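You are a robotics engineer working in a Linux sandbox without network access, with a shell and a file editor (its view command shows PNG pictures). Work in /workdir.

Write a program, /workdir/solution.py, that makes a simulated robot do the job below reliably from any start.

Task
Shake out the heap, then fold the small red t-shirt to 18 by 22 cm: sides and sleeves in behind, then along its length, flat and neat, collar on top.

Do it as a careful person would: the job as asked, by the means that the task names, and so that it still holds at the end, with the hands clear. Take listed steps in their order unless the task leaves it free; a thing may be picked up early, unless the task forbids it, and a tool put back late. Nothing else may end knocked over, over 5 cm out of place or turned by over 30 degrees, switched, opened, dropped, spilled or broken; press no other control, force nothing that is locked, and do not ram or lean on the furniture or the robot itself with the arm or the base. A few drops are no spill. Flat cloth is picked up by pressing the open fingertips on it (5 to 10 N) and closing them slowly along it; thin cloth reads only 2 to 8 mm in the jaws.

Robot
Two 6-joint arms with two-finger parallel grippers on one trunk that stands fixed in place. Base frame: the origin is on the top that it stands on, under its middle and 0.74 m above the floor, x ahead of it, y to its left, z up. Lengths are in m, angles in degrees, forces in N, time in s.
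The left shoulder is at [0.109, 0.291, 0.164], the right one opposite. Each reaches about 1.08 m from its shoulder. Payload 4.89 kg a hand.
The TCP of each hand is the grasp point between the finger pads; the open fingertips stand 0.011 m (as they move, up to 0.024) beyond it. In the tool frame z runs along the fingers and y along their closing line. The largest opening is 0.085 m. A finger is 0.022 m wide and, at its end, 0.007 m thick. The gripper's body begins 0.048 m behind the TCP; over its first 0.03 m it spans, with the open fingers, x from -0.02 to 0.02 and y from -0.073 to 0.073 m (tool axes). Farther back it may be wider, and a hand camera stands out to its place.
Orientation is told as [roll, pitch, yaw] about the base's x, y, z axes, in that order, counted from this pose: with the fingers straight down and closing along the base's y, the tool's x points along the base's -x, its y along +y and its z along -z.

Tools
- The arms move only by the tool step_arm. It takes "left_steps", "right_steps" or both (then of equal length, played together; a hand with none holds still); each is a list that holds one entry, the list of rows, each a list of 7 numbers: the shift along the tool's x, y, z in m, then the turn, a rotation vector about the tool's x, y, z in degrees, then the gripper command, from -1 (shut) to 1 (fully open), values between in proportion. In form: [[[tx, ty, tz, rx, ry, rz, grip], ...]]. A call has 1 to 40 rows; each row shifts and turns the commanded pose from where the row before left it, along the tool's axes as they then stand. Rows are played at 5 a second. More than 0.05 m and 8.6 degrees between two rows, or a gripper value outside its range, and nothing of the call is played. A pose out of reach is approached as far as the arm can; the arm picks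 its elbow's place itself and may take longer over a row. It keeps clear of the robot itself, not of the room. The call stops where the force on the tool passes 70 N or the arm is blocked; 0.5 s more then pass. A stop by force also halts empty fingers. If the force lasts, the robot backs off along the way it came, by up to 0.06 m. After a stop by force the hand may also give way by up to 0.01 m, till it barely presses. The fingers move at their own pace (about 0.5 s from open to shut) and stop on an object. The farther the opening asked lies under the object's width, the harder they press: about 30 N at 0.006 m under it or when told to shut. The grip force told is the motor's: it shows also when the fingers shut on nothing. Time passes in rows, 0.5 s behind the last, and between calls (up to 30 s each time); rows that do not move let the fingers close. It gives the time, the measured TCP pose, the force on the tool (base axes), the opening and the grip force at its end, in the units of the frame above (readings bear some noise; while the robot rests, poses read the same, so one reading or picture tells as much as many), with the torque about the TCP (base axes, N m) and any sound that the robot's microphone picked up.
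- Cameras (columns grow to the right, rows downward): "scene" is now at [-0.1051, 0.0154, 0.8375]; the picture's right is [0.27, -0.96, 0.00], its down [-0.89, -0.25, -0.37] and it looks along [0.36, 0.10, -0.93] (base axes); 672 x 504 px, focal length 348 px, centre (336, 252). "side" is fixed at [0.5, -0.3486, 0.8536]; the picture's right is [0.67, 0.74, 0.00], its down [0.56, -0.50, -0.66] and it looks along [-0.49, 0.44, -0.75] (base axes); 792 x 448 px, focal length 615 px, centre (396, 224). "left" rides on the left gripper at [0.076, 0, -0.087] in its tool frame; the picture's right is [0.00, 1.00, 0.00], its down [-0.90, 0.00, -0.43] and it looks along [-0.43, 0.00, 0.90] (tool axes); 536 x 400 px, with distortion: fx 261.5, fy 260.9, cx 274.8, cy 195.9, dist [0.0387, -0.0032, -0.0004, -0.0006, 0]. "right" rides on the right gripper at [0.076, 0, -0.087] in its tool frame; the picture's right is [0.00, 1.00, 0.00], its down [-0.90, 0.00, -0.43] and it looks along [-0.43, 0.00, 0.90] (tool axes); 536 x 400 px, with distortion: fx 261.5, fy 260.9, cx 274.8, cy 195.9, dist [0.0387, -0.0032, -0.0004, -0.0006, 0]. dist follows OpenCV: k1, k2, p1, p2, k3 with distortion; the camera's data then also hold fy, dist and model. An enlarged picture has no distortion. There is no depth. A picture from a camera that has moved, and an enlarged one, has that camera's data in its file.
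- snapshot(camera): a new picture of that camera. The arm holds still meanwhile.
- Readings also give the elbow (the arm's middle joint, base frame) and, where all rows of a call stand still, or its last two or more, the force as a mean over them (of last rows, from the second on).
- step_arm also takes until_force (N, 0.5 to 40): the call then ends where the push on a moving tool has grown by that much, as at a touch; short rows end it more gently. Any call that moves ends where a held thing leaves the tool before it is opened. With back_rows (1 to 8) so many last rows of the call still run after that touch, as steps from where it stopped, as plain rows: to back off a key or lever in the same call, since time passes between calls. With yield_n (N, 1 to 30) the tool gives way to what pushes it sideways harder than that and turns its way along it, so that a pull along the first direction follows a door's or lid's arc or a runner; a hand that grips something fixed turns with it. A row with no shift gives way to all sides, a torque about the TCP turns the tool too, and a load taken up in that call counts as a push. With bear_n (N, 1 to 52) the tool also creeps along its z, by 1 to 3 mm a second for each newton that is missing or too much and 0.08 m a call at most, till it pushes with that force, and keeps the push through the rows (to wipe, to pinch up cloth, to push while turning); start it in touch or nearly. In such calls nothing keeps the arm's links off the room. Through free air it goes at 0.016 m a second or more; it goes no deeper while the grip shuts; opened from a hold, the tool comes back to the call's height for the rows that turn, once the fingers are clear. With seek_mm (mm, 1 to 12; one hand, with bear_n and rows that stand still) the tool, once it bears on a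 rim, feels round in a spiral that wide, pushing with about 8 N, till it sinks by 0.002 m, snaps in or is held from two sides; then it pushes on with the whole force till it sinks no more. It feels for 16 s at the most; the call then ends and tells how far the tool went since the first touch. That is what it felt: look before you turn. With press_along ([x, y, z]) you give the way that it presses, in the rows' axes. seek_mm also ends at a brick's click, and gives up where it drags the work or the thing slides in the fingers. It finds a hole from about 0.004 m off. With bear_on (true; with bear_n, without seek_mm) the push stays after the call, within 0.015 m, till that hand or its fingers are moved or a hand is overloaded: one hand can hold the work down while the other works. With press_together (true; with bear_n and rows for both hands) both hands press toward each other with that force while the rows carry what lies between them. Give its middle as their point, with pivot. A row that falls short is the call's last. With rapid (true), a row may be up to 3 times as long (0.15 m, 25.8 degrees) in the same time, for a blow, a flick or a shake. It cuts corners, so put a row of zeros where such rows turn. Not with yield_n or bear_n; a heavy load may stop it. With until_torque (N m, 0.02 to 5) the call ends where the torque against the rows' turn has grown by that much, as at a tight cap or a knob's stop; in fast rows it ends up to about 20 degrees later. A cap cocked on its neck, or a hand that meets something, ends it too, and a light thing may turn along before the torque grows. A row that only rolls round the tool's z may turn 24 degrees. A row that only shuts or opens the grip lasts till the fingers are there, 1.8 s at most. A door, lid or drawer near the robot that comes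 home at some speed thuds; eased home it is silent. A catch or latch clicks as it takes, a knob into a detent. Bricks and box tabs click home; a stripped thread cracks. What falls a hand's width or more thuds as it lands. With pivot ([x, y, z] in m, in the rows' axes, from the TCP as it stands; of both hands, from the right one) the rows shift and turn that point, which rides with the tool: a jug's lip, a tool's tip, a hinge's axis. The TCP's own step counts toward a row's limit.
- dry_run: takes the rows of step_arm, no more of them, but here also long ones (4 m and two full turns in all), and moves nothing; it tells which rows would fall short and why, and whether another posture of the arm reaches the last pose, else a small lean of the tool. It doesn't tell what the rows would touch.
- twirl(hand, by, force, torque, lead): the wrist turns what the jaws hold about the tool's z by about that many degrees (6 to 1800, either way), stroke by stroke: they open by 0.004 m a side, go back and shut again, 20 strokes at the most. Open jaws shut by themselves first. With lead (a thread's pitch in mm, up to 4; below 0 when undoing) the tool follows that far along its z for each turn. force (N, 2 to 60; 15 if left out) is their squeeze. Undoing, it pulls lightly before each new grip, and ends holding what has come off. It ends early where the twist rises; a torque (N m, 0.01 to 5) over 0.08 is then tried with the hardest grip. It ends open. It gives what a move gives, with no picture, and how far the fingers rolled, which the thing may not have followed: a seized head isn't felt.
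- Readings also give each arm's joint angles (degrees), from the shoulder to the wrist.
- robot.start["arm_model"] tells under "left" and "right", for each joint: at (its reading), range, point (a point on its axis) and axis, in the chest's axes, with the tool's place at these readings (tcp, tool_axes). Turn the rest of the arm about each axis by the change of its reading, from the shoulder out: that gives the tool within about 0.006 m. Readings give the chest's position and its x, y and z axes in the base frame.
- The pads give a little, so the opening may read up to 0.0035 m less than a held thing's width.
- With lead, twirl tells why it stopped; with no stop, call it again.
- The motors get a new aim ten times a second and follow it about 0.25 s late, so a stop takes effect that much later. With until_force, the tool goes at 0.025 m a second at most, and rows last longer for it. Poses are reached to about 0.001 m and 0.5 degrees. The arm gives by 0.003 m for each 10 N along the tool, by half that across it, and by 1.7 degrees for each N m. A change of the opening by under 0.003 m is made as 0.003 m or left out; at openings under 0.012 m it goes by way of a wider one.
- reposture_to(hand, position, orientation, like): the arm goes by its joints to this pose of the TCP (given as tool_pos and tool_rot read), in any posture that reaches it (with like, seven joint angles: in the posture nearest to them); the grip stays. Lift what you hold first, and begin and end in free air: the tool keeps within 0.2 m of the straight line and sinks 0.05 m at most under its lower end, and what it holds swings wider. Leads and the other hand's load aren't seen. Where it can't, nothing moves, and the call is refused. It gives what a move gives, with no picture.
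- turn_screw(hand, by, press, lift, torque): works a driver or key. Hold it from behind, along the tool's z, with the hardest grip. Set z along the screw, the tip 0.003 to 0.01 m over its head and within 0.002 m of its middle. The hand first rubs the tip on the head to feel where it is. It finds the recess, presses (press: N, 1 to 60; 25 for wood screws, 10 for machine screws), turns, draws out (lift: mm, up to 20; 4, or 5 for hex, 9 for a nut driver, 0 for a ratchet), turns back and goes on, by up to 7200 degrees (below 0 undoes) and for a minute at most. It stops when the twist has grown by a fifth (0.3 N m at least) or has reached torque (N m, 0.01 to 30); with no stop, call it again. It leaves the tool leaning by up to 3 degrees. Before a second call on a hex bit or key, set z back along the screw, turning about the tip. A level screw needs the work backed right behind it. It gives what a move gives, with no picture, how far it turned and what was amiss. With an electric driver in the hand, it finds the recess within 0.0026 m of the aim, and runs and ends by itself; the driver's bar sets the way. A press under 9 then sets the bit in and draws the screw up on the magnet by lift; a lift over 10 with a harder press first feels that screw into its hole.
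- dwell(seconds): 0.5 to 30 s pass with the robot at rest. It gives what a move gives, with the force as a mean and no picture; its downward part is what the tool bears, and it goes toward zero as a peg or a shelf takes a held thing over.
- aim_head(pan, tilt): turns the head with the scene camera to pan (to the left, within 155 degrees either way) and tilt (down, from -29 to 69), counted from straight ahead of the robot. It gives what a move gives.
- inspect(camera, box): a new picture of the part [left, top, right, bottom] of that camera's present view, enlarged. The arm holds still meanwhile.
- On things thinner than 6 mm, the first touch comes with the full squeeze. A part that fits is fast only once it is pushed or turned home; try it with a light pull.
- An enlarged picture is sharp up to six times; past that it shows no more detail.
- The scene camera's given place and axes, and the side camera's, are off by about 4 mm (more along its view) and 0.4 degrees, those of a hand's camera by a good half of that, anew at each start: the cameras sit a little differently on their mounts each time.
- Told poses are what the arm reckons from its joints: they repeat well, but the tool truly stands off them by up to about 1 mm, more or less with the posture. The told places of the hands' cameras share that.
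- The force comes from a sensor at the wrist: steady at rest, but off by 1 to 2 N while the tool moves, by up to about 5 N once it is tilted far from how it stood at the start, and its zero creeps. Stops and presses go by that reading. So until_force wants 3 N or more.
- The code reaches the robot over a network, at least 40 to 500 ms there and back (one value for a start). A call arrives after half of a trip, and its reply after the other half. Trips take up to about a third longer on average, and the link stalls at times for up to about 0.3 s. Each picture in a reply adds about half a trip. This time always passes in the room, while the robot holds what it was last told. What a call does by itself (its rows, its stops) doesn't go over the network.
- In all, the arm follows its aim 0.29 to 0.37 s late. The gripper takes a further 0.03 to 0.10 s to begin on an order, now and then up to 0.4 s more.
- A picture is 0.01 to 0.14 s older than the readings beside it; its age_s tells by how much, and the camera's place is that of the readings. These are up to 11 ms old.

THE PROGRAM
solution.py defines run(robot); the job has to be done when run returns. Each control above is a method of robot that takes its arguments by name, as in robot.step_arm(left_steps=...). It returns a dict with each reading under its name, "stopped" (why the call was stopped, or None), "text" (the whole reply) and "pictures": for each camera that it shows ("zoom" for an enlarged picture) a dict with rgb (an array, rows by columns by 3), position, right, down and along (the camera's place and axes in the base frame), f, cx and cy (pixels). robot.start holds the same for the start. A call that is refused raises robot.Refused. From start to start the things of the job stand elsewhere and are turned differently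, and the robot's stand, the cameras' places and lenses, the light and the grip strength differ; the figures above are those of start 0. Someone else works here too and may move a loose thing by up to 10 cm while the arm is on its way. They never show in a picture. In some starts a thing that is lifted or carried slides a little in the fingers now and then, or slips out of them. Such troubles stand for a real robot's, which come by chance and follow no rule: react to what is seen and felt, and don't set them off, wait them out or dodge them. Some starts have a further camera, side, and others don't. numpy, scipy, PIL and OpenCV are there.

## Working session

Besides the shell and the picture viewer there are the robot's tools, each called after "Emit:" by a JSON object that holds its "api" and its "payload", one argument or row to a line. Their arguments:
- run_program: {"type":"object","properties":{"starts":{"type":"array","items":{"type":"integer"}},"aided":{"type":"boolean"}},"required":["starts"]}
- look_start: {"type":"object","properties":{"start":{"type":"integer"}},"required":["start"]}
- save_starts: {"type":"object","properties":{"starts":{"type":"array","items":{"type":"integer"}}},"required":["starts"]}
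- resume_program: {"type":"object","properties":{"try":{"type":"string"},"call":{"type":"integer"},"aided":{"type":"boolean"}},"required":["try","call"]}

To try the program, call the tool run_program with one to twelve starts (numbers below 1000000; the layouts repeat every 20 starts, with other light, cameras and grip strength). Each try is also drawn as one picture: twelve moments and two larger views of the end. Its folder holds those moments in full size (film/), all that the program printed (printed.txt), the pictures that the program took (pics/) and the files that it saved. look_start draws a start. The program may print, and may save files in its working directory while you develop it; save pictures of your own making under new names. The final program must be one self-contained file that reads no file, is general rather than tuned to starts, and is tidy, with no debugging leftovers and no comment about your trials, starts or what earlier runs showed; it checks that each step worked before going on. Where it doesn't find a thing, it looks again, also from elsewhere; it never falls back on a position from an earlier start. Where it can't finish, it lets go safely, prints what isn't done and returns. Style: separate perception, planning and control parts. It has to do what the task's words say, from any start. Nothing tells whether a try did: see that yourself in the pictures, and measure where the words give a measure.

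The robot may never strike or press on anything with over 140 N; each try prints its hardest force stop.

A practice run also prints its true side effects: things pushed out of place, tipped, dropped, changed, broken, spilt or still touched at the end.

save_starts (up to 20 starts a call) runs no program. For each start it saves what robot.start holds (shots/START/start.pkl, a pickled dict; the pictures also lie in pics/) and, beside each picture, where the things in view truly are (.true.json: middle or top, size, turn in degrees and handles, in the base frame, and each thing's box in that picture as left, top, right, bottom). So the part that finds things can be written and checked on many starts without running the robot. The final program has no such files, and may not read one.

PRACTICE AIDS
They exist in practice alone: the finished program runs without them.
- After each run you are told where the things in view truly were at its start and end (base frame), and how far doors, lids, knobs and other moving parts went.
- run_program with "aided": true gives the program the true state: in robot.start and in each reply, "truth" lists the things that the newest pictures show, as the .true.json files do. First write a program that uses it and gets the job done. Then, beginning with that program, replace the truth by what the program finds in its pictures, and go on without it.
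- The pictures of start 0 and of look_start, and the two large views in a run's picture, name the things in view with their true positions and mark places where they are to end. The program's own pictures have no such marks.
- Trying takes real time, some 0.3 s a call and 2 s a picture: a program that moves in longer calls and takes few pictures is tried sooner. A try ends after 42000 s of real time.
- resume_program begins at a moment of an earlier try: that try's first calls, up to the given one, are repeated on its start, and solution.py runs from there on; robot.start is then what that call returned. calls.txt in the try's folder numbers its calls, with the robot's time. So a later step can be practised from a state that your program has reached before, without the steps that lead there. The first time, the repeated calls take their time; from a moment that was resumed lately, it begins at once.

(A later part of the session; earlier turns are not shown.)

```bash
cd /workdir; cat src/p1.py
```

```text
# --------------------------------------------------------------------------
# Perception
# --------------------------------------------------------------------------

def project(picture, points):
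    """Pixel columns and rows of base-frame points; far outside if not ahead of the camera."""
    ray = np.asarray(points, float) - picture["position"]
    depth = ray @ picture["along"]
    ahead = depth > 0.02
    depth = np.where(ahead, depth, 1.0)
    x, y = ray @ picture["right"] / depth, ray @ picture["down"] / depth
    if "dist" in picture:
        k1, k2, p1, p2, k3 = picture["dist"]
        r2 = np.minimum(x * x + y * y, 2.5)
        scale = 1 + r2 * (k1 + r2 * (k2 + r2 * k3))
        x, y = (x * scale + 2 * p1 * x * y + p2 * (r2 + 2 * x * x),
                y * scale + 2 * p2 * x * y + p1 * (r2 + 2 * y * y))
    pixels = np.stack([picture["cx"] + picture["f"] * x,
                       picture["cy"] + picture.get("fy", picture["f"]) * y], -1)
    return np.where(ahead[..., None], pixels, -1e4)


def is_red(rgb):
    r, g, b = np.moveaxis(cv2.GaussianBlur(rgb, (0, 0), 0.8).astype(np.float32), -1, 0)
    return (r > 35) & (g < 0.56 * r) & (g - b < 0.27 * (r - b))


def disc(radius):
    return cv2.getStructuringElement(cv2.MORPH_ELLIPSE, (2 * radius + 1, 2 * radius + 1))


def largest_part(mask):
    count, labels, stats, _ = cv2.connectedComponentsWithStats(mask.astype(np.uint8))
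    if count < 2:
        return np.zeros(mask.shape, bool)
    return labels == 1 + np.argmax(stats[1:, cv2.CC_STAT_AREA])


class Grid:
    """Square cells on a plane, by default the table top; rows run along its first axis."""

    def __init__(self, low, high, cell, origin=(0, 0, 0.004), axes=((1, 0, 0), (0, 1, 0))):
        self.low, self.cell = np.array(low, float), cell
        first, second = (np.arange(a, b, cell) for a, b in zip(low, high))
        self.places = np.stack(np.meshgrid(first, second, indexing="ij"), -1)
        self.points = np.asarray(origin, float) + self.places @ np.asarray(axes, float)

    def draw(self, picture, image=None):
        """The picture (or an image of the same size) as it falls on the plane."""
        pixels = project(picture, self.points).astype(np.float32) - 0.5
        image = picture["rgb"] if image is None else image
        return cv2.remap(np.ascontiguousarray(image), pixels, None, cv2.INTER_LINEAR)

    def seen(self, picture, hidden=None):
        free = np.ones(picture["rgb"].shape[:2], bool) if hidden is None else ~hidden
        return self.draw(picture, free.astype(np.uint8) * 255) > 250

    def sample(self, image, places):
        index = np.moveaxis((np.asarray(places) - self.low) / self.cell, -1, 0)
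        return map_coordinates(image, index, order=1, mode="nearest")


def robot_shadow(picture, capsules):
    """Mask of the picture's pixels that the robot itself covers."""
    mask = np.zeros(picture["rgb"].shape[:2], np.uint8)
    for start, end, radius in capsules:
        centres = np.linspace(start, end, 24)
        depths = (centres - picture["position"]) @ picture["along"]
        for pixel, depth in zip(project(picture, centres), depths):
            if depth > 0.1:
                size = picture["f"] * (1.25 * radius + 0.008) / depth
                cv2.circle(mask, (int(pixel[0]), int(pixel[1])), int(size), 1, -1)
    return mask.astype(bool)


class Room:
    """The table's far and right edges, where walls are taken to stand, and the things on it."""

    THING_HEIGHT = 0.10

    def __init__(self, picture, capsules):
        self.grid = grid = Grid((-0.3, -0.8), (1.0, 0.8), 0.004, origin=(0, 0, 0))
        rgb = grid.draw(picture)
        seen = grid.seen(picture, robot_shadow(picture, capsules))
        x, y = np.moveaxis(grid.places, -1, 0)
        red = is_red(rgb)
        colour = cv2.GaussianBlur(rgb.astype(np.float32), (0, 0), 1.0)
        light = colour.sum(-1) + 1
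        warmth = (colour[..., 0] - colour[..., 2]) / light
        bare = seen & ~red & (np.abs(x - 0.3) < 0.2) & (np.abs(y) < 0.25)
        wood = seen & (warmth > 0.68 * np.median(warmth[bare])) & (light > 100)
        wood = largest_part(cv2.morphologyEx(wood.astype(np.uint8), cv2.MORPH_OPEN, disc(2)))
        if wood.sum() * grid.cell ** 2 < 0.15:
            raise Setback("the table is not in view")
        ahead, beside = wood & (np.abs(y - 0.1) < 0.3), wood & (x < 0.05)
        self.far = np.percentile(np.where(ahead, x, -1).max(0)[ahead.any(0)], 75)
        self.right = min(np.percentile(np.where(beside, y, 1).min(1)[beside.any(1)], 15), -0.51)
        near_cloth = cv2.dilate(red.astype(np.uint8), disc(8)).astype(bool)
        dark = (light < 0.66 * np.median(light[bare])) & seen & ~near_cloth
        dark &= (x > 0.22) & (x < self.far - 0.012) & (y > self.right + 0.012) & (y < 0.42)
        dark = cv2.morphologyEx(dark.astype(np.uint8), cv2.MORPH_OPEN, disc(2))
        self.things = cv2.morphologyEx(dark, cv2.MORPH_CLOSE, disc(7))
        self.distance = grid.cell * (cv2.distanceTransform(1 - self.things, cv2.DIST_L2, 5).clip(0, 200)
                                     - cv2.distanceTransform(self.things, cv2.DIST_L2, 5))

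    def thing_gap(self, points):
        """Distance from base-frame points to the nearest thing on the table."""
        aside = self.grid.sample(self.distance, points[..., :2])
        return np.maximum(aside, points[..., 2] - self.THING_HEIGHT)


class Frame:
    """Places on the table told as (along, to the left) from an origin."""

    def __init__(self, origin, along):
        self.origin, self.along, self.left = origin, along, across(along)

    def place(self, along, left):
        return self.origin + along * self.along + left * self.left

    def measure(self, places):
        return (places - self.origin) @ self.along, (places - self.origin) @ self.left


def evenly_spaced(line, step):
    walked = np.r_[0, np.cumsum(np.linalg.norm(np.diff(line, axis=0), axis=1))]
    return np.stack([np.interp(np.arange(0, walked[-1], step), walked, column) for column in line.T], -1)


Corner = namedtuple("Corner", "place outward")


class Outline:
    """The cloth's outline on a plane: a ring of evenly spaced points, the cloth on its left."""

    STEP = 0.002

    def __init__(self, grid, mask):
        mask = cv2.morphologyEx(mask.astype(np.uint8), cv2.MORPH_CLOSE, disc(2))
        mask = largest_part(cv2.morphologyEx(mask, cv2.MORPH_OPEN, disc(1)))
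        if mask.sum() * grid.cell ** 2 < 0.004:
            raise Setback("the shirt is not in view")
        contours, _ = cv2.findContours(mask.astype(np.uint8), cv2.RETR_EXTERNAL, cv2.CHAIN_APPROX_NONE)
        self.grid = grid
        self.mask = cv2.drawContours(np.zeros(mask.shape, np.uint8), contours, 0, 1, -1).astype(bool)
        self.inside = grid.places[self.mask]
        self.area = len(self.inside) * grid.cell ** 2
        self.centre = self.inside.mean(0)
        ring = gaussian_filter1d(grid.low + grid.cell * contours[0][:, 0, ::-1], 1.5, axis=0, mode="wrap")
        if np.sum(ring[:, 0] * np.roll(ring[:, 1], -1) - ring[:, 1] * np.roll(ring[:, 0], -1)) < 0:
            ring = ring[::-1]
        self.ring = evenly_spaced(np.vstack([ring, ring[:1]]), self.STEP)

    def corners(self, reach=0.022, least_turn=math.radians(40)):
        """The places where the outline turns outward sharply."""
        span = int(reach / self.STEP)
        before = unit(self.ring - np.roll(self.ring, span, 0))
        after = unit(np.roll(self.ring, -span, 0) - self.ring)
        turn = np.arctan2(before[:, 0] * after[:, 1] - before[:, 1] * after[:, 0], (before * after).sum(1))
        peak = np.max([np.roll(turn, k) for k in range(-span, span + 1)], 0)
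        return [Corner(self.ring[i], unit(before[i] - after[i]))
                for i in np.flatnonzero((turn == peak) & (turn > least_turn))]

    def edge(self, frame, way, at):
        """How far the cloth reaches from a frame's origin in one way, on the line through a place."""
        on_line = np.abs((self.ring - at) @ across(way)) < 0.006
        if not on_line.any():
            raise Setback("the shirt's edge is not where it should be")
        reach = (self.ring[on_line] - frame.origin) @ way
        return reach[reach > reach.max() - 0.012].mean()

    def match(self, shape, along):
        """The frame, turned about this way, in which a shape best follows the ring, and the misfit left."""
        model = evenly_spaced(np.array(shape), self.STEP) @ [1, 1j]
        ring, tree = self.ring @ [1, 1j], cKDTree(self.ring)
        pieces = ring[(np.arange(0, len(ring), 2)[:, None] + np.arange(len(model))) % len(ring)]
        for narrowed in (40, 40, 10, 10) + (1,) * 12:
            turns = np.exp(1j * np.angle(pieces @ (model - model.mean()).conj()))
            origins = pieces.mean(1) - turns * model.mean()
            placed = origins[:, None] + turns[:, None] * model
            misfits = np.sqrt(np.mean(np.abs(placed - pieces) ** 2, 1))
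            misfits += np.abs(turns - complex(*along)) > 0.8
            best = np.argsort(misfits)[:narrowed]
            pieces = ring[tree.query(np.stack([placed[best].real, placed[best].imag], -1))[1]]
        origin, turn = origins[best[0]], turns[best[0]]
        return Frame(np.array([origin.real, origin.imag]), np.array([turn.real, turn.imag])), misfits[best[0]]


HEM_SHAPE = [(0.18, 0.154), (0, 0.154), (0, -0.154), (0.18, -0.154)]


def shirt_on_table(picture, room):
    grid = Grid((0.0, room.right), (room.far + 0.02, 0.52), 0.0015)
    return Outline(grid, grid.draw(picture, is_red(picture["rgb"]).astype(np.uint8) * 255) > 127)


def front_seam(picture, neck):
    """How clearly the deep, dark seam of the front's collar shows below a neck."""
    grid = Grid((-0.11, -0.09), (0.0, 0.09), 0.001, origin=np.r_[neck.origin, 0.004],
                axes=(np.r_[neck.along, 0], np.r_[neck.left, 0]))
    light = np.log(grid.draw(picture)[..., 0].astype(np.float32) + 1)
    dark = (cv2.GaussianBlur(light, (0, 0), 4) - cv2.GaussianBlur(light, (0, 0), 1)).clip(-0.05, 0.05)
    across_neck = np.linspace(-0.8, 0.8, 50)
    arcs = [np.column_stack([-0.008 - depth * (1 - across_neck ** 2) ** 0.75 + skew * across_neck,
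                             middle + half * across_neck])
            for depth, half, middle, skew in itertools.product(
                np.arange(0.044, 0.072, 0.002), (0.057, 0.06, 0.063, 0.066),
                np.arange(-0.009, 0.01, 0.003), (-0.004, 0, 0.004))]
    return grid.sample(dark, np.array(arcs)).mean(1).max()


class Shirt:
    """A shirt that lies with its hem spread; body is its frame, from the hem's middle toward the neck."""

    def __init__(self, outline, along):
        self.outline = outline
        self.hem, misfit = outline.match(HEM_SHAPE, along)
        self.hem_is_spread = misfit < 0.012
        along, left = self.hem.measure(outline.ring)
        ends = [outline.ring[np.argmax(np.where(np.abs(side * left - 0.06) < 0.04, along, -1))] for side in (1, -1)]
        self.neck = Frame(np.mean(ends, 0), across(unit(ends[1] - ends[0])))
        self.body = Frame(self.hem.origin, unit(self.neck.origin - self.hem.origin))
        self.length = np.linalg.norm(self.neck.origin - self.hem.origin)
        self.is_open = (self.hem_is_spread and self.length > 0.37 and self.neck.along @ self.body.along > 0.95
                        and 0.08 < np.linalg.norm(ends[1] - ends[0]) < 0.14)


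def sleeve_end(outline, body, side):
    """The outer end of the sleeve on one side (1: left, -1: right) of a body frame."""
    along, left = body.measure(outline.ring)
    tip = outline.ring[np.argmax(np.where(along > 0.2, side * left + 0.3 * along, -1))]
    around = outline.inside[np.linalg.norm(outline.inside - tip, axis=1) < 0.035]
    return Corner(tip, unit(tip - around.mean(0)))


def shirt_in_air(picture, state):
    """The outline of the cloth hanging between the hands, as (distance to the left, height)."""
    middle = state[:, :2].mean(0)
    leftward = unit(state[0, :2] - state[1, :2])
    grid = Grid((-0.35, 0.0), (0.35, state[:, 2].mean() + 0.02), 0.0015,
                origin=np.r_[middle, 0], axes=(np.r_[leftward, 0], UP))
    return Outline(grid, grid.draw(picture, is_red(picture["rgb"]).astype(np.uint8) * 255) > 127)


def cloth_shift(outline, pictures, places):
    """How far the cloth around some places lies from an outline in close pictures, and how well it fits there."""
    half, search, cell = 0.045, 0.03, 0.001
    score, weight = 0.0, 1.0
    for picture, place in zip(pictures, places):
        close = Grid(place - half, place + half - cell / 2, cell)
        wide = Grid(place - half - search, place + half + search - cell / 2, cell)
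        seen = close.seen(picture, picture["rgb"].max(-1) < 45)
        red = close.draw(picture, is_red(picture["rgb"]).astype(np.uint8) * 255) > 127
        expected = outline.grid.sample(outline.mask.astype(np.float32), wide.places)
        score = score + cv2.matchTemplate(2 * expected - 1, ((2 * red - 1) * seen).astype(np.float32), cv2.TM_CCORR)
        weight += seen.sum()
    shifts = search - cell * np.stack(np.indices(score.shape), -1)
    score = score / weight - 20 * (shifts ** 2).sum(-1)
    best = np.unravel_index(score.argmax(), score.shape)
    return shifts[best], score[best]
```

```bash
cd /workdir; cat src/p2a.py src/p2b.py
```

```text
# --------------------------------------------------------------------------
# Planning: the arms' shape and clear paths
# --------------------------------------------------------------------------

SHOULDERS = np.array([[0.06, 0.42, 0.164], [0.06, -0.42, 0.164]])
UPPER_ARM, FOREARM, WRIST_OFFSET, WRIST_LINK, HAND_LENGTH = 0.425, 0.392, 0.134, 0.1, 0.242
FINGERTIP = 0.0247
TOOL_DOWN = np.diag([-1.0, 1.0, -1.0])
LINKS = ("base", "shoulder", "upper arm", "elbow", "forearm", "wrist 1", "wrist 2",
         "hand", "camera", "jaws", "fingers")
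RADII = np.array([0.06, 0.06, 0.05, 0.058, 0.04, 0.04, 0.04, 0.04, 0.022, 0.025, 0.013])
BERTHS = np.array([0.02, 0.02, 0.022, 0.05, 0.02, 0.024, 0.017, 0.012, 0.004, 0.004, 0.004])
ELBOW_BULGE = 0.07
MAST = (np.array([[0.0, 0.0, 0.0], [0.0, 0.0, 0.08], [0.0, 0.0, 0.08]]),
        np.array([[0.0, 0.0, 0.06], [0.06, 0.0, 0.08], [-0.13, 0.0, 0.85]]),
        np.array([0.055, 0.032, 0.035]))


def tool_axes(states):
    """Rotation matrices of the tool for hand states of any leading shape."""
    turns = Rotation.from_euler("xyz", states.reshape(-1, 6)[:, 3:]).as_matrix()
    return (turns @ TOOL_DOWN).reshape(states.shape[:-1] + (3, 3))


def arm_shapes(states):
    """Link capsules (starts, ends) and joint slack for states shaped (..., 2, 6), elbows up."""
    side = np.array([1.0, -1.0])
    axes = tool_axes(states)
    x, y, z = axes[..., 0], axes[..., 1], axes[..., 2]
    tcp = states[..., :3] - FINGERTIP * z
    wrist = tcp - HAND_LENGTH * z
    away = wrist - SHOULDERS
    radius = np.hypot(away[..., 0], away[..., 1])
    swing = (np.arctan2(away[..., 1], away[..., 0])
             + side * np.arcsin(np.minimum(WRIST_OFFSET / radius, 0.99)))
    forward = np.stack([np.cos(swing), np.sin(swing), np.zeros_like(swing)], -1)
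    rightward = np.cross(forward, UP)
    inward = side[:, None] * rightward
    link = np.cross(rightward, z)
    bend = np.linalg.norm(link, axis=-1)
    link = unit(link)
    knuckle = wrist - WRIST_LINK * link
    out, rise = ((knuckle - SHOULDERS) * forward).sum(-1), knuckle[..., 2] - SHOULDERS[:, 2]
    reach = np.hypot(out, rise)
    cosine = (UPPER_ARM ** 2 + reach ** 2 - FOREARM ** 2) / (2 * UPPER_ARM * reach)
    lift = (np.arctan2(out, rise) - np.arccos(np.clip(cosine, -1, 1)))[..., None]
    elbow = SHOULDERS + UPPER_ARM * (np.sin(lift) * forward + np.cos(lift) * UP)
    fore = knuckle - 0.127 * inward
    roll = states[..., 5] - swing
    roll = roll + wrap(np.arctan2(-(y * link).sum(-1), -(x * link).sum(-1)) - roll)
    shoulder = np.broadcast_to(SHOULDERS, elbow.shape)
    ends = [(shoulder - 0.16 * UP, shoulder + 0.02 * UP),
            (shoulder + 0.038 * inward, shoulder + 0.158 * inward),
            (shoulder + 0.138 * inward, elbow + 0.138 * inward),
            (elbow + 0.007 * inward, elbow + 0.147 * inward),
            (elbow + 0.007 * inward, fore),
            (fore - 0.02 * inward, fore + 0.12 * inward),
            (knuckle - 0.01 * link, knuckle + 0.11 * link),
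            (wrist - 0.02 * z, tcp - 0.09 * z),
            (tcp + 0.03 * x - 0.11 * z, tcp + 0.076 * x - 0.095 * z),
            (tcp - 0.04 * y - 0.06 * z, tcp + 0.04 * y - 0.06 * z),
            (tcp - 0.06 * z, tcp + 0.01 * z)]
    slack = np.stack([radius - 0.2, reach - 0.15, 0.785 - reach, 0.2 * (bend - 0.5),
                      0.1 * (2.85 - np.abs(roll))], -1)
    return np.stack([a for a, _ in ends], -2), np.stack([b for _, b in ends], -2), slack


def robot_capsules(states):
    starts, ends, _ = arm_shapes(states)
    return [capsule for arm in (0, 1) for capsule in zip(starts[arm], ends[arm], RADII)]


def capsule_gaps(first, second):
    """Gaps between each capsule of one set (starts, ends, radii) and each of another."""
    p, q = first[0][..., :, None, :], second[0][..., None, :, :]
    d, e = first[1][..., :, None, :] - p, second[1][..., None, :, :] - q
    r = p - q
    dd, ee, de, dr, er = (np.einsum("...i,...i", u, v) for u, v in ((d, d), (e, e), (d, e), (d, r), (e, r)))
    s = np.clip((de * er - dr * ee) / np.maximum(dd * ee - de * de, 1e-12), 0, 1)
    t = np.clip((de * s + er) / ee, 0, 1)
    s = np.clip((de * t - dr) / dd, 0, 1)
    between = r + d * s[..., None] - e * t[..., None]
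    return np.sqrt(np.einsum("...i,...i", between, between)) - first[2][:, None] - second[2]


def clearances(states, room):
    """For states shaped (n, 2, 6), every spare distance (n, m); all are positive in a safe pose."""
    starts, ends, slack = arm_shapes(states)

    def links(first, last=None, arm=slice(None)):
        part = slice(LINKS.index(first), last and LINKS.index(last) + 1)
        return starts[:, arm, part], ends[:, arm, part], RADII[part]

    tips = np.stack([starts, ends], -1)[:, :, 1:]
    bulge = np.where(np.array(LINKS) == "elbow", ELBOW_BULGE, RADII + 0.008)[1:, None]
    low_starts, low_ends, low_radii = links("wrist 1")
    low, low_radii = np.stack([low_starts, low_ends], 2), low_radii + [0.025, 0.025, 0, 0, 0, 0]
    parts = [slack,
             capsule_gaps(links("base", "upper arm"), links("wrist 1")).min(-2) - 0.058,
             capsule_gaps(links("upper arm"), MAST).min(-1) - 0.025,
             (capsule_gaps(links("shoulder", arm=0), links("shoulder", arm=1)) - BERTHS[1:]).min(-1) - BERTHS[1:],
             room.far - 0.008 - tips[..., 0, :] - bulge,
             tips[..., 1, :] - bulge - room.right - 0.004,
             room.thing_gap(low) - low_radii - 0.004,
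             low[..., :-1, 2] - low_radii[:-1] - 0.012]
    return np.concatenate([part.reshape(len(states), -1) for part in parts], 1)


def relax(path, give, room):
    """Bend a path smoothly, each figure by about its give (0: fixed), till the arms are clear."""
    count = len(path)
    give = np.broadcast_to(give, path.shape).reshape(count, 12)
    loose = np.flatnonzero(give.ravel() > 0)
    scale = give.max(0)
    columns = np.flatnonzero(scale > 0)
    steps = np.diff(np.eye(count), axis=0)
    smooth = np.kron(12 * steps.T @ steps, np.diag(1 / np.where(scale > 0, scale, 1) ** 2))
    spring = smooth[np.ix_(loose, loose)] + np.diag(1 / give.ravel()[loose] ** 2)
    nudges = 1e-3 * np.eye(12)[columns].reshape(-1, 1, 2, 6)
    # A tight pose that the arms are in already only has to be left.
    given = np.minimum(clearances(path[:1], room) - 0.004, 0) * (not give[0].any())
    wanted = 0.004 + given * np.clip(1.2 - np.arange(count) / 5, 0, 1)[:, None]
    change = np.zeros(path.size)
    for pull_back in [0.15] * 8 + [0.0] * 16:
        bent = path + change.reshape(path.shape)
        lack = np.minimum(clearances(bent, room) - wanted, 0)
        if lack.min() > -0.004:
            return bent
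        tight = np.flatnonzero(lack.min(1) < 0)
        nudged = clearances((bent[tight] + nudges).reshape(-1, 2, 6), room).reshape(len(columns), len(tight), -1)
        slopes = (nudged - wanted[tight] - lack[tight]) * (lack[tight] < 0) / 1e-3
        stiffness, push = np.zeros((path.size, path.size)), np.zeros(path.size)
        for k, row in enumerate(tight):
            at = 12 * row + columns
            stiffness[np.ix_(at, at)] = slopes[:, k] @ slopes[:, k].T / 0.001 ** 2
            push[at] = -slopes[:, k] @ lack[row] / 0.001 ** 2
        step = np.linalg.solve(stiffness[np.ix_(loose, loose)] + spring,
                               push[loose] - pull_back * spring @ change[loose])
        change[loose] += step / max(1.0, 2 * np.abs(step / give.ravel()[loose]).max())
    raise Setback("no clear path for the arms")


def join(waypoints, step, turn=0.12):
    """A path through waypoints whose rows shift and turn no more than asked."""
    path = [waypoints[0]]
    for start, end in zip(waypoints, waypoints[1:]):
        change = end - start
        angles = Rotation.from_matrix(tool_axes(start).transpose(0, 2, 1) @ tool_axes(end)).magnitude()
        angles = np.maximum(angles, np.abs(change[:, 5]))
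        rows = max((np.linalg.norm(change[:, :3], axis=1) + FINGERTIP * angles).max() / step, angles.max() / turn, 1)
        path.extend(np.linspace(start, end, math.ceil(rows - 1e-6) + 1)[1:])


# --------------------------------------------------------------------------
# Planning: grips and moves with the cloth
# --------------------------------------------------------------------------

Grip = namedtuple("Grip", "place closing")

PARK = np.array([[0.45, 0.41, 0.22], [0.45, -0.30, 0.22]])
HANG = np.array([0.40, 0.05, 0.52])
HOVER = 0.09
LEAN = np.array([0.0, 0.0, 0.0, 0.4, 0.4, 0.06])
ROAM = np.array([0.06, 0.06, 0.03, 0.4, 0.4, 0.3])


def raised(state, height):
    return state + np.r_[0, 0, height, 0, 0, 0]


def bar_angle(state):
    """How far the line from the right hand to the left is turned from the base's y."""
    return wrap(heading(state[0, :2] - state[1, :2]) - math.pi / 2)


def hand_span(state):
    return np.linalg.norm(state[0, :2] - state[1, :2])


def bar_pose(state, middle, angle):
    """Upright hands as far apart as now and turned along with the line between them."""
    half = hand_span(state) / 2 * np.array([-math.sin(angle), math.cos(angle), 0])
    pose = np.zeros((2, 6))
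    pose[:, :3] = middle + half, middle - half
    pose[:, 5] = state[:, 5] + angle - bar_angle(state)
    return pose


def bar_path(state, stations, step):
    """A path of both hands through stations (x, y, z, angle), keeping their span."""
    marks = [np.r_[state[:, :3].mean(0), bar_angle(state)]]
    for station in stations:
        change = station - marks[-1]
        rows = max((np.linalg.norm(change[:3]) + abs(change[3]) * hand_span(state) / 2) / step,
                   abs(change[3]) / 0.11, 1)
        marks.extend(np.linspace(marks[-1], station, math.ceil(rows) + 1)[1:])
    path = np.array([bar_pose(state, mark[:3], mark[3]) for mark in marks])
    fading = np.clip(1 - np.arange(len(path)) / 6, 0, 1)[:, None, None]
    return path + fading * (state - path[0])


def held_from_start(path, give):
    give = np.broadcast_to(give, path.shape).copy()
    give[0] = 0
    return give


def travel_path(state, goal, room):
    """A clear path for empty hands, which first rise off the table."""
    lifted = state.copy()
    lifted[:, 2] = np.maximum(state[:, 2], 0.08)
    first = join([state, lifted], 0.025)
    path = np.concatenate([first, join([lifted, raised(goal, 0.03), goal], 0.04)[1:]])
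    give = held_from_start(path, ROAM)
    give[:len(first), :, :3] = 0
    give[-1] = 0
    return relax(path, give, room)


def park_pose(state, room):
    pose = np.column_stack([PARK, np.zeros((2, 2)), state[:, 5].clip(-1.6, 1.6)])
    return relax(pose[None], ROAM, room)[0]


def drawn_in(grip, inward, room):
    """The grip moved onto the cloth as far as the jaws need to clear the wall and the things."""
    for shift in np.arange(0, 0.03, 0.002):
        jaw = np.r_[grip.place + (shift - 0.04) * inward, 0.08]
        if room.thing_gap(jaw[None])[0] > 0.034 and jaw[0] < room.far - 0.046:
            break
    return Grip(grip.place + shift * inward, grip.closing)


def plan_pinch(grips, carry, room):
    """Choose hands and turns for two grips. Gives the hover, the pinch and the carrying path.

    carry maps the pinching pose to the path that follows it.
    """
    options = []
    for pair, flips in itertools.product((grips, grips[::-1]), itertools.product((0, math.pi), repeat=2)):
        pinch = np.array([[*grip.place, 0, 0, 0, wrap(grip.closing - math.pi / 2 + flip)]
                          for grip, flip in zip(pair, flips)])
        if abs(bar_angle(pinch)) > 2.1:
            continue
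        wish = np.concatenate([[raised(pinch, HOVER), raised(pinch, HOVER / 2)], carry(pinch)])
        give = np.broadcast_to(LEAN, wish.shape).copy()
        give[2, :, 3:] = 0, 0.15, 0.05
        try:
            path = relax(wish, give, room)
        except Setback:
            continue
        bends = ((path - wish) ** 2).sum((1, 2))
        if np.abs(path[2, :, 4]).max() < 0.55 and np.abs(path - wish)[:, :, 5].max() < 0.25:
            options.append((2 * bends[2] + bends.mean() + 0.01 * np.abs(path[:, :, 5]).mean(), path))
    if not options:
        raise Setback("the hands cannot reach the places to pinch")
    path = min(options, key=lambda option: option[0])[1]
    return path[0], path[2], path[3:]


def lift_path(pinch):
    start = np.r_[pinch[:, :2].mean(0), 0.05, bar_angle(pinch)]
    return bar_path(pinch, [start, np.r_[HANG, 0]], 0.04)


def stretch_path(state, span):
    half = (span - hand_span(state)) / 2 * np.r_[unit(state[0, :3] - state[1, :3]), 0, 0, 0]
    return join([state, state + [half, -half]], 0.005)


def shake_path(state, slack):
    """Quick strokes up and down, with the cloth just short of taut."""
    eased = stretch_path(state, hand_span(state) - slack)[-1]
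    return np.array([raised(eased, 0.05 * way) for way in (0, 1, 1, -1, -1, 1, 1, -1, -1, 0)])


def tipped(pose, way, angle):
    """The hands leaning over toward a way, their fingertips staying in place."""
    turn = Rotation.from_rotvec(angle * np.r_[across(way), 0]) * Rotation.from_euler("xyz", pose[:, 3:])
    return np.column_stack([pose[:, :3], pose[:, 3:] + wrap(turn.as_euler("xyz") - pose[:, 3:])])


def lay_wish(state, start, end, angle, length, late=0.0):
    """Let the cloth's lowest edge touch the table at the start, then draw it out to the hands' end."""
    way = unit(end - start)
    slack = max(length - np.linalg.norm(end - start) / 1.08, 0)
    stations = [np.r_[start - 0.01 * way, length + 0.04, angle],
                np.r_[end - (0.03 + late) * way, slack + 0.03 + late / 4, angle],
                np.r_[end, 0.012 + slack / 4, angle]]
    return bar_path(state, np.array(stations), 0.035)


def lay_path(wish, room):
    give = held_from_start(wish, LEAN)
    give[1:, :, :2] = 0.004
    return relax(wish, give, room)


def spread_path(pinch, body, along, reach):
    """Draw both sleeves' ends, just over the table, out to where they lie on a flat shirt."""
    lifted = raised(pinch, 0.015)
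    goal = lifted.copy()
    goal[:, :2] = [body.place(along, math.copysign(reach, left)) for left in body.measure(pinch[:, :2])[1]]
    return np.concatenate([pinch[None], join([lifted, goal], 0.006)])


def fold_path(pinch, line, inward, gathered, tilt, end_height, arch=0.85):
    """Arcs that carry both grips over a fold line, the hands tipping to point back at it.

    The pinch has gathered some cloth, so the flap is that much shorter than the way to the line.
    """
    reach = (line - pinch[:, :2]) @ inward
    flap = reach - gathered
    path = []
    for share in np.linspace(0, 1, math.ceil(max(math.pi * reach.max() / 0.03, 10)) + 1):
        pose = pinch.copy()
        pose[:, :2] += (gathered * min(1, 4 * share) + flap * (1 - math.cos(math.pi * share)))[:, None] * inward
        pose[:, 2] = arch * flap * math.sin(math.pi * share) + end_height * min(1, 4 * share)
        path.append(tipped(pose, inward, tilt * share))
```

```bash
cd /workdir; cat src/p3.py; cat dev/e8.py; cat dev/common2.py; cat dev/r1.py
```

```text
# --------------------------------------------------------------------------
# Control
# --------------------------------------------------------------------------

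OPEN_WIDTH = 0.085
COMPLIANCE = np.array([0.00015, 0.00015, 0.0003])


class Arms:
    """Plays paths on the robot and keeps track of where the hands were told to be."""

    def __init__(self, robot):
        self.robot = robot
        self.state = np.zeros((2, 6))
        self.opening = OPEN_WIDTH
        self.take(robot.start)

    def take(self, reply):
        """Take in a reply's readings. Gives how far the hands are from where they were sent."""
        self.widths = np.array([reply[hand + "_grip_width"] for hand in HANDS])
        self.forces = np.array([reply[hand + "_contact_force"] for hand in HANDS])
        read = np.array([[*reply[hand + "_tool_pos"], *np.radians(reply[hand + "_tool_rot"])] for hand in HANDS])
        read[:, :3] += FINGERTIP * tool_axes(read)[:, :, 2] - COMPLIANCE * self.forces
        off = np.column_stack([read[:, :3] - self.state[:, :3], wrap(read[:, 3:] - self.state[:, 3:])])
        # The told orientation is truer than a reading under load, unless the hand was stopped.
        off[np.abs(off[:, 3:]).max(1) < 0.025, 3:] = 0
        self.state = self.state + off
        return np.linalg.norm(off[:, :3], axis=1).max()

    def play(self, path, openings=None, **options):
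        """Move along a path. Gives whether a touch that was asked for ended it."""
        openings = np.broadcast_to(self.opening if openings is None else openings, len(path))
        share = 3 if options.get("rapid") else 1
        rows, state = [], self.state
        for goal, opening in zip(path, openings):
            rows += [(pose, opening) for pose in join([state, goal], 0.049 * share, 0.144 * share)[1:]]
            state = goal
        for first in range(0, len(rows), 40):
            poses, gaps = map(np.array, zip(*rows[first:first + 40]))
            reply = self.robot.step_arm(**self.steps(poses, gaps), **options)
            self.state, self.opening = poses[-1], gaps[-1]
            missed = self.take(reply)
            if reply["stopped"]:
                if "until_force" in options and "as much as was asked" in reply["stopped"]:
                    return True
                raise Setback(reply["stopped"])
            if missed > 0.03:
                raise Setback("a hand fell short of its path")
        return False

    def steps(self, poses, openings):
        """The rows of step_arm for both hands: shifts and turns along the tool's own axes."""
        poses = np.concatenate([self.state[None], poses])
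        axes = tool_axes(poses)
        tcp = poses[..., :3] - FINGERTIP * axes[..., 2]
        steps = {}
        for arm, hand in enumerate(HANDS):
            back = axes[:-1, arm].transpose(0, 2, 1)
            shifts = np.einsum("nij,nj->ni", back, np.diff(tcp[:, arm], axis=0))
            turns = Rotation.from_matrix(back @ axes[1:, arm]).as_rotvec(degrees=True)
            grips = np.clip(2 * openings / OPEN_WIDTH - 1, -1, 1)
            steps[hand + "_steps"] = [np.column_stack([shifts, turns, grips]).tolist()]
        return steps

    def travel(self, goal, room, opening=None):
        self.play(travel_path(self.state, goal, room)[1:], opening)

    def pinch(self, pose, height):
        """Press the open fingertips on cloth of about this height and close them slowly."""
        self.play(join([self.state, raised(pose, height + 0.01)], 0.03)[1:])
        self.play(join([self.state, raised(pose, -0.004)], 0.005)[1:], until_force=4)
        openings = np.r_[self.opening, np.linspace(self.opening, 0, 5)]
        self.play([self.state] * len(openings), openings, bear_n=6)

    def release(self, opening):
        self.play([self.state] * 2, opening)


class Cameras:
    def __init__(self, robot):
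        self.robot = robot
        robot.aim_head(pan=0, tilt=58)
        self.whole = self.snapshot("scene")

    def snapshot(self, camera):
        return self.robot.snapshot(camera=camera)["pictures"][camera]

    def enlarged(self, points):
        """A new, enlarged picture of the scene camera that takes in these points."""
        pixels = project(self.whole, points)
        size = self.whole["rgb"].shape[1::-1]
        box = np.r_[pixels.min(0).clip(0, size), pixels.max(0).clip(0, size)].round().astype(int)
        return self.robot.inspect(camera="scene", box=box.tolist())["pictures"]["zoom"]

def run(robot):
    i = IDS[tuple(robot.start["left_tool_pos"])]
    # hem closing, lay start y, late drag, P closing, P below neck, side (opening, tilt), length (opening, tilt)
    V = {0: ("a", 0.32, 0.0, "t", 0.10, (.034, 40), (.04, 40)),
         1: ("t", 0.32, 0.0, "r", 0.10, (.034, 40), (.04, 20)),
         2: ("a", 0.32, 0.1, "r", 0.10, (.034, 55), (.05, 40)),
         3: ("a", 0.32, 0.0, "t", 0.08, (.034, 55), (.05, 20)),
         4: ("t", 0.32, 0.0, "t", 0.08, (.034, 25), (.04, 40)),
         5: ("t", 0.32, 0.1, "r", 0.08, (.034, 40), (.05, 40)),
         6: ("a", 0.27, 0.0, "r", 0.10, (.028, 40), (.04, 40)),
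         7: ("t", 0.27, 0.0, "r", 0.08, (.028, 55), (.04, 55)),
         8: ("t", 0.32, 0.1, "t", 0.10, (.04, 40), (.05, 55)),
         9: ("a", 0.32, 0.1, "t", 0.10, (.04, 55), (.04, 0)),
         10: ("a", 0.32, 0.0, "r", 0.08, (.034, 40), (.06, 40)),
         11: ("t", 0.27, 0.0, "t", 0.10, (.034, 40), (.04, 40))}[i]
    print("variant", i, V)
    robot = Tap(robot)
    arms, cams = Arms(robot), Cameras(robot)
    room = Room(cams.whole, robot_capsules(arms.state))
    print("room", room.far, room.right)
    X, Y = np.eye(2)
    zoom = lambda: cams.enlarged([[x, y, 0] for x in (0.05, room.far) for y in (-0.27, 0.36)])

    def look(back=0.05):
        arms.travel(park_pose(arms.state, room), room, back_off=back)
        pic = zoom()
        return shirt_on_table(pic, room), pic

    def take(outline, grips, carry, opening, height, use_shift=True):
        hover, pose, path = plan_pinch(grips, carry, room)
        print("pinch", pose[:, :2].round(4).tolist(), np.degrees(pose[:, 3:]).round().tolist())
        arms.travel(hover, room, opening)
        shift, fit = cloth_shift(outline, [cams.snapshot(h) for h in HANDS], pose[:, :2])
        print("shift", shift.round(4), round(float(fit), 3))
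        move = np.r_[shift, 0, 0, 0, 0] * (use_shift and fit > 0.6)
        arms.pinch(pose + move, height)
        print("widths", arms.widths)
        return path + move

    def shake_out(path, span):
        arms.play(path[:np.argmax(path[:, 0, 2]) + 1])
        taut = arms.play(stretch_path(arms.state, span)[1:], until_force=3)
        print("span", hand_span(arms.state), taut)
        arms.play(shake_path(arms.state, 0.008), rapid=True)
        pic = cams.enlarged([[HANG[0], HANG[1] + s * 0.3, z] for s in (1, -1) for z in (0.0, 0.54)])
        o = shirt_in_air(pic, arms.state)
        length = arms.state[:, 2].mean() - o.ring[:, 1].min()
        print("hang length", length, "area", o.area)
        return length

    def fold(o, grips, line, inward, w, tilt, end, height):
        path = take(o, grips, lambda p: fold_path(p, line, inward, w / 2, math.radians(tilt), end), w, height)
        print("fold line", line.round(4), inward.round(3), "end", path[-1, :, :3].round(4).tolist(), np.degrees(path[-1, :, 3:]).round().tolist())
        arms.play(path)
        for h in HANDS: cams.snapshot(h)
        arms.release(0.03)
        return look()[0]

    def report(s, pic):
        seam = front_seam(pic, s.neck)
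        print("shirt", s.hem_is_spread, s.is_open, "origin", s.body.origin.round(3), "along", s.body.along.round(3), "len %.3f seam %.3f area %.4f" % (s.length, seam, s.outline.area),
              [np.round(s.body.measure(sleeve_end(s.outline, s.body, k).place), 3).tolist() for k in (1, -1)])
        return seam

    try:
        arms.travel(park_pose(arms.state, room), room, 0.0)
        o, pic = look(0)
        a, b = max(itertools.combinations(o.corners(), 2), key=lambda p: np.linalg.norm(p[0].place - p[1].place))
        grips = [Grip(c.place - 0.015 * c.outward, heading(across(c.outward))) for c in (a, b)]
        length = min(0.33, max(0.27, shake_out(take(o, grips, lift_path, 0.04, 0.015, False), 0.54)))
        end = np.array([min(room.far - 0.14, 0.53), 0.04])
        arms.play(lay_path(lay_wish(arms.state, end - (length + 0.03) * X, end, 0, length), room)[1:])
        arms.release(0.04)
        o, pic = look()
        s = Shirt(o, X)
        x = min(room.far - 0.32, 0.36)
        for turn in range(4):
            seam = report(s, pic)
            if turn and s.is_open and seam < 0.025:
                break
            if not s.hem_is_spread or turn == 3:
                raise Setback("no hem")
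            hem, grips = s.hem, []
            for side in (1, -1):
                lat = side * (o.edge(hem, side * hem.left, hem.place(0.025, 0)) - (0.012 if V[0] == "a" else 0.014))
                lon = -o.edge(hem, -hem.along, hem.place(0, lat - side * 0.006))
                grips.append(Grip(hem.place(lon + (0.014 if V[0] == "a" else 0.012), lat), heading(hem.along if V[0] == "a" else hem.left)))
            def lay(p, state):
                angle = -math.copysign(math.pi / 2, hem.along @ [math.cos(bar_angle(p)), math.sin(bar_angle(p))])
                return lay_wish(state, np.array([x, V[1]]), np.array([x, -0.175]), angle, 0.41, V[2])
            def carry(p):
                up = lift_path(p)
                return np.concatenate([up, lay(p, up[-1])[2::2]])
            path = take(o, grips, carry, 0.04, 0.005)
            held = path[0]
            shake_out(path, 0.36)
            path = lay_path(lay(held, arms.state), room)
            print("lay end", path[-1, :, :3].round(3).tolist(), np.degrees(path[-1, :, 3:]).round().tolist())
            arms.play(path[1:])
            arms.release(0.04)
            o, pic = look()
            s = Shirt(o, Y)

        ends = [sleeve_end(o, s.body, side) for side in (1, -1)]
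        grips = [Grip(c.place - (0.015 if V[3] == "t" else 0.013) * c.outward, heading(across(c.outward) if V[3] == "t" else c.outward)) for c in ends]
        path = take(o, grips, lambda p: spread_path(p, s.body, s.length - V[4], 0.235), 0.036, 0.012)
        arms.play(path[:1])
        taut = arms.play(path[1:], until_force=3)
        print("spread", hand_span(arms.state), taut)
        cams.snapshot("scene")
        eased = stretch_path(arms.state, hand_span(arms.state) - 0.012 * taut)[-1]
        eased[:, 2] = 0.007
        arms.play([eased])
        arms.release(0.036)
        o, pic = look()
        s = Shirt(o, Y)
        report(s, pic)

        body = s.body
        w, tilt = V[5]
        for side in (1, -1):
            out = side * body.left
            c = sleeve_end(o, body, side)
            g1 = Grip(c.place - 0.014 * unit(c.outward + out), heading(out))
            edge = o.edge(body, out, body.place(0.025, 0))
            low = -o.edge(body, -body.along, body.place(0, side * (edge - 0.025)))
            g2 = Grip(body.place(low + 0.016, side * (edge - w / 2 + 0.007)), heading(out))
            print("side", side, "edge", edge, "sleeve", np.round(body.measure(c.place), 3))
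            o = fold(o, [drawn_in(g, -out, room) for g in (g1, g2)], body.place(0, side * 0.088), -out, w, tilt, 0.014, 0.008)
            print("edges", [round(o.edge(body, out, body.place(a, 0)), 4) for a in (0.02, 0.1, 0.2, 0.3, 0.37)], [round(o.edge(body, -out, body.place(a, 0)), 4) for a in (0.02, 0.1, 0.2)])
        w, tilt = V[6]
        grips = []
        for side in (1, -1):
            lat = side * max(o.edge(body, side * body.left, body.place(s.length - 0.06, 0)) - 0.016, 0.07)
            grips.append(Grip(body.place(o.edge(body, body.along, body.place(0, lat - side * 0.005)) - w / 2 + 0.008, lat), heading(body.along)))
        lon = body.measure(o.ring)[0]
        print("length", lon.min(), lon.max(), [np.round(body.measure(g.place), 3) for g in grips])
        o = fold(o, grips, body.place(0.215, 0), -body.along, w, tilt, 0.022, 0.015)
        print("final", cv2.minAreaRect(o.ring.astype(np.float32)), o.area)
    except Setback as e:
        print("SETBACK", e)
        cams.snapshot("scene")

class Dev:
    def __init__(s, robot):
        s.robot = Tap(robot)
        s.arms, s.cams = Arms(s.robot), Cameras(s.robot)
        s.room = Room(s.cams.whole, robot_capsules(s.arms.state))
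        print("room", s.room.far, s.room.right)

    def look(s, close=None):
        s.arms.travel(park_pose(s.arms.state, s.room), s.room)
        s.pic = s.cams.enlarged([[x, y, 0] for x in (0.05, s.room.far) for y in (-0.27, 0.36)] if close is None else
                                [[*(close + [a, b]), 0] for a in (-.15, .15) for b in (-.17, .17)])
        s.o = shirt_on_table(s.pic, s.room)
        return s.o

    def take(s, grips, carry, opening, height, use_shift=True):
        hover, pose, path = plan_pinch(grips, carry, s.room)
        print("pinch", pose[:, :2].round(4).tolist(), np.degrees(pose[:, 3:]).round().tolist())
        s.arms.travel(hover, s.room, opening)
        shift, fit = cloth_shift(s.o, [s.cams.snapshot(h) for h in HANDS], pose[:, :2])
        print("shift", shift.round(4), round(float(fit), 3))
        move = np.r_[shift, 0, 0, 0, 0] * (use_shift and fit > 0.6)
        s.arms.pinch(pose + move, height)
        print("widths", s.arms.widths)
        return path + move

    def sweep(s, way, opening, length, dz=0.0, shots=False):
        st = s.arms.state
        go = lambda d, z: st + np.r_[d * way, z, 0, 0, 0]
        s.arms.play([st, st], 0.016)
        if shots: [s.cams.snapshot(h) for h in HANDS]
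        path = join([st, go((opening - 0.016) / 2 + 0.004, dz), go(length, dz)], 0.012)
        give = held_from_start(path, LEAN)
        s.arms.play(relax(path, give, s.room)[1:], opening)
        if shots: [s.cams.snapshot(h) for h in HANDS]

    def stroke(s, line, closing, opening):
        """line: list of (x, y, z)"""
        st = s.arms.state
        poses = []
        for p in [np.r_[line[0][:2], 0.08]] + list(line):
            q = st.copy(); q[1] = [*p, 0, 0, wrap(2 * (closing - math.pi / 2)) / 2]; poses.append(q)
        path = relax(join(poses, 0.012), LEAN, s.room)
        s.arms.travel(path[0], s.room, opening)
        s.arms.play(path[1:])

def run(robot):
    W, INSET, TILT, END, SWEEP = 0.03, 0.009, 0, 0.018, 0.055
    d = Dev(robot)
    body = Frame(np.array([0.35, -0.195]), unit(np.array([-0.053, 0.999])))
    o = d.look()
    grips = []
    for side in (1, -1):
        lat = side * 0.068 + 0.004
        grips.append(Grip(body.place(o.edge(body, body.along, body.place(0, lat - side * 0.005)) - INSET, lat), heading(body.along)))
    path = d.take(grips, lambda p: fold_path(p, body.place(0.222, 0), -body.along, W / 2, math.radians(TILT), END), W, 0.015)
    d.arms.play(path)
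    d.sweep(-body.along, 0.03, SWEEP)
    o = d.look(body.place(0.11, 0))
    print("final", cv2.minAreaRect(o.ring.astype(np.float32)), o.area)
    d.stroke([np.r_[body.place(a, 0), z] for a, z in ((0.13, 0.03), (0.07, 0.02), (0.03, 0.016), (-0.02, 0.016))], heading(body.left), 0.085)
    o = d.look(body.place(0.11, 0))
    print("final", cv2.minAreaRect(o.ring.astype(np.float32)), o.area)
```

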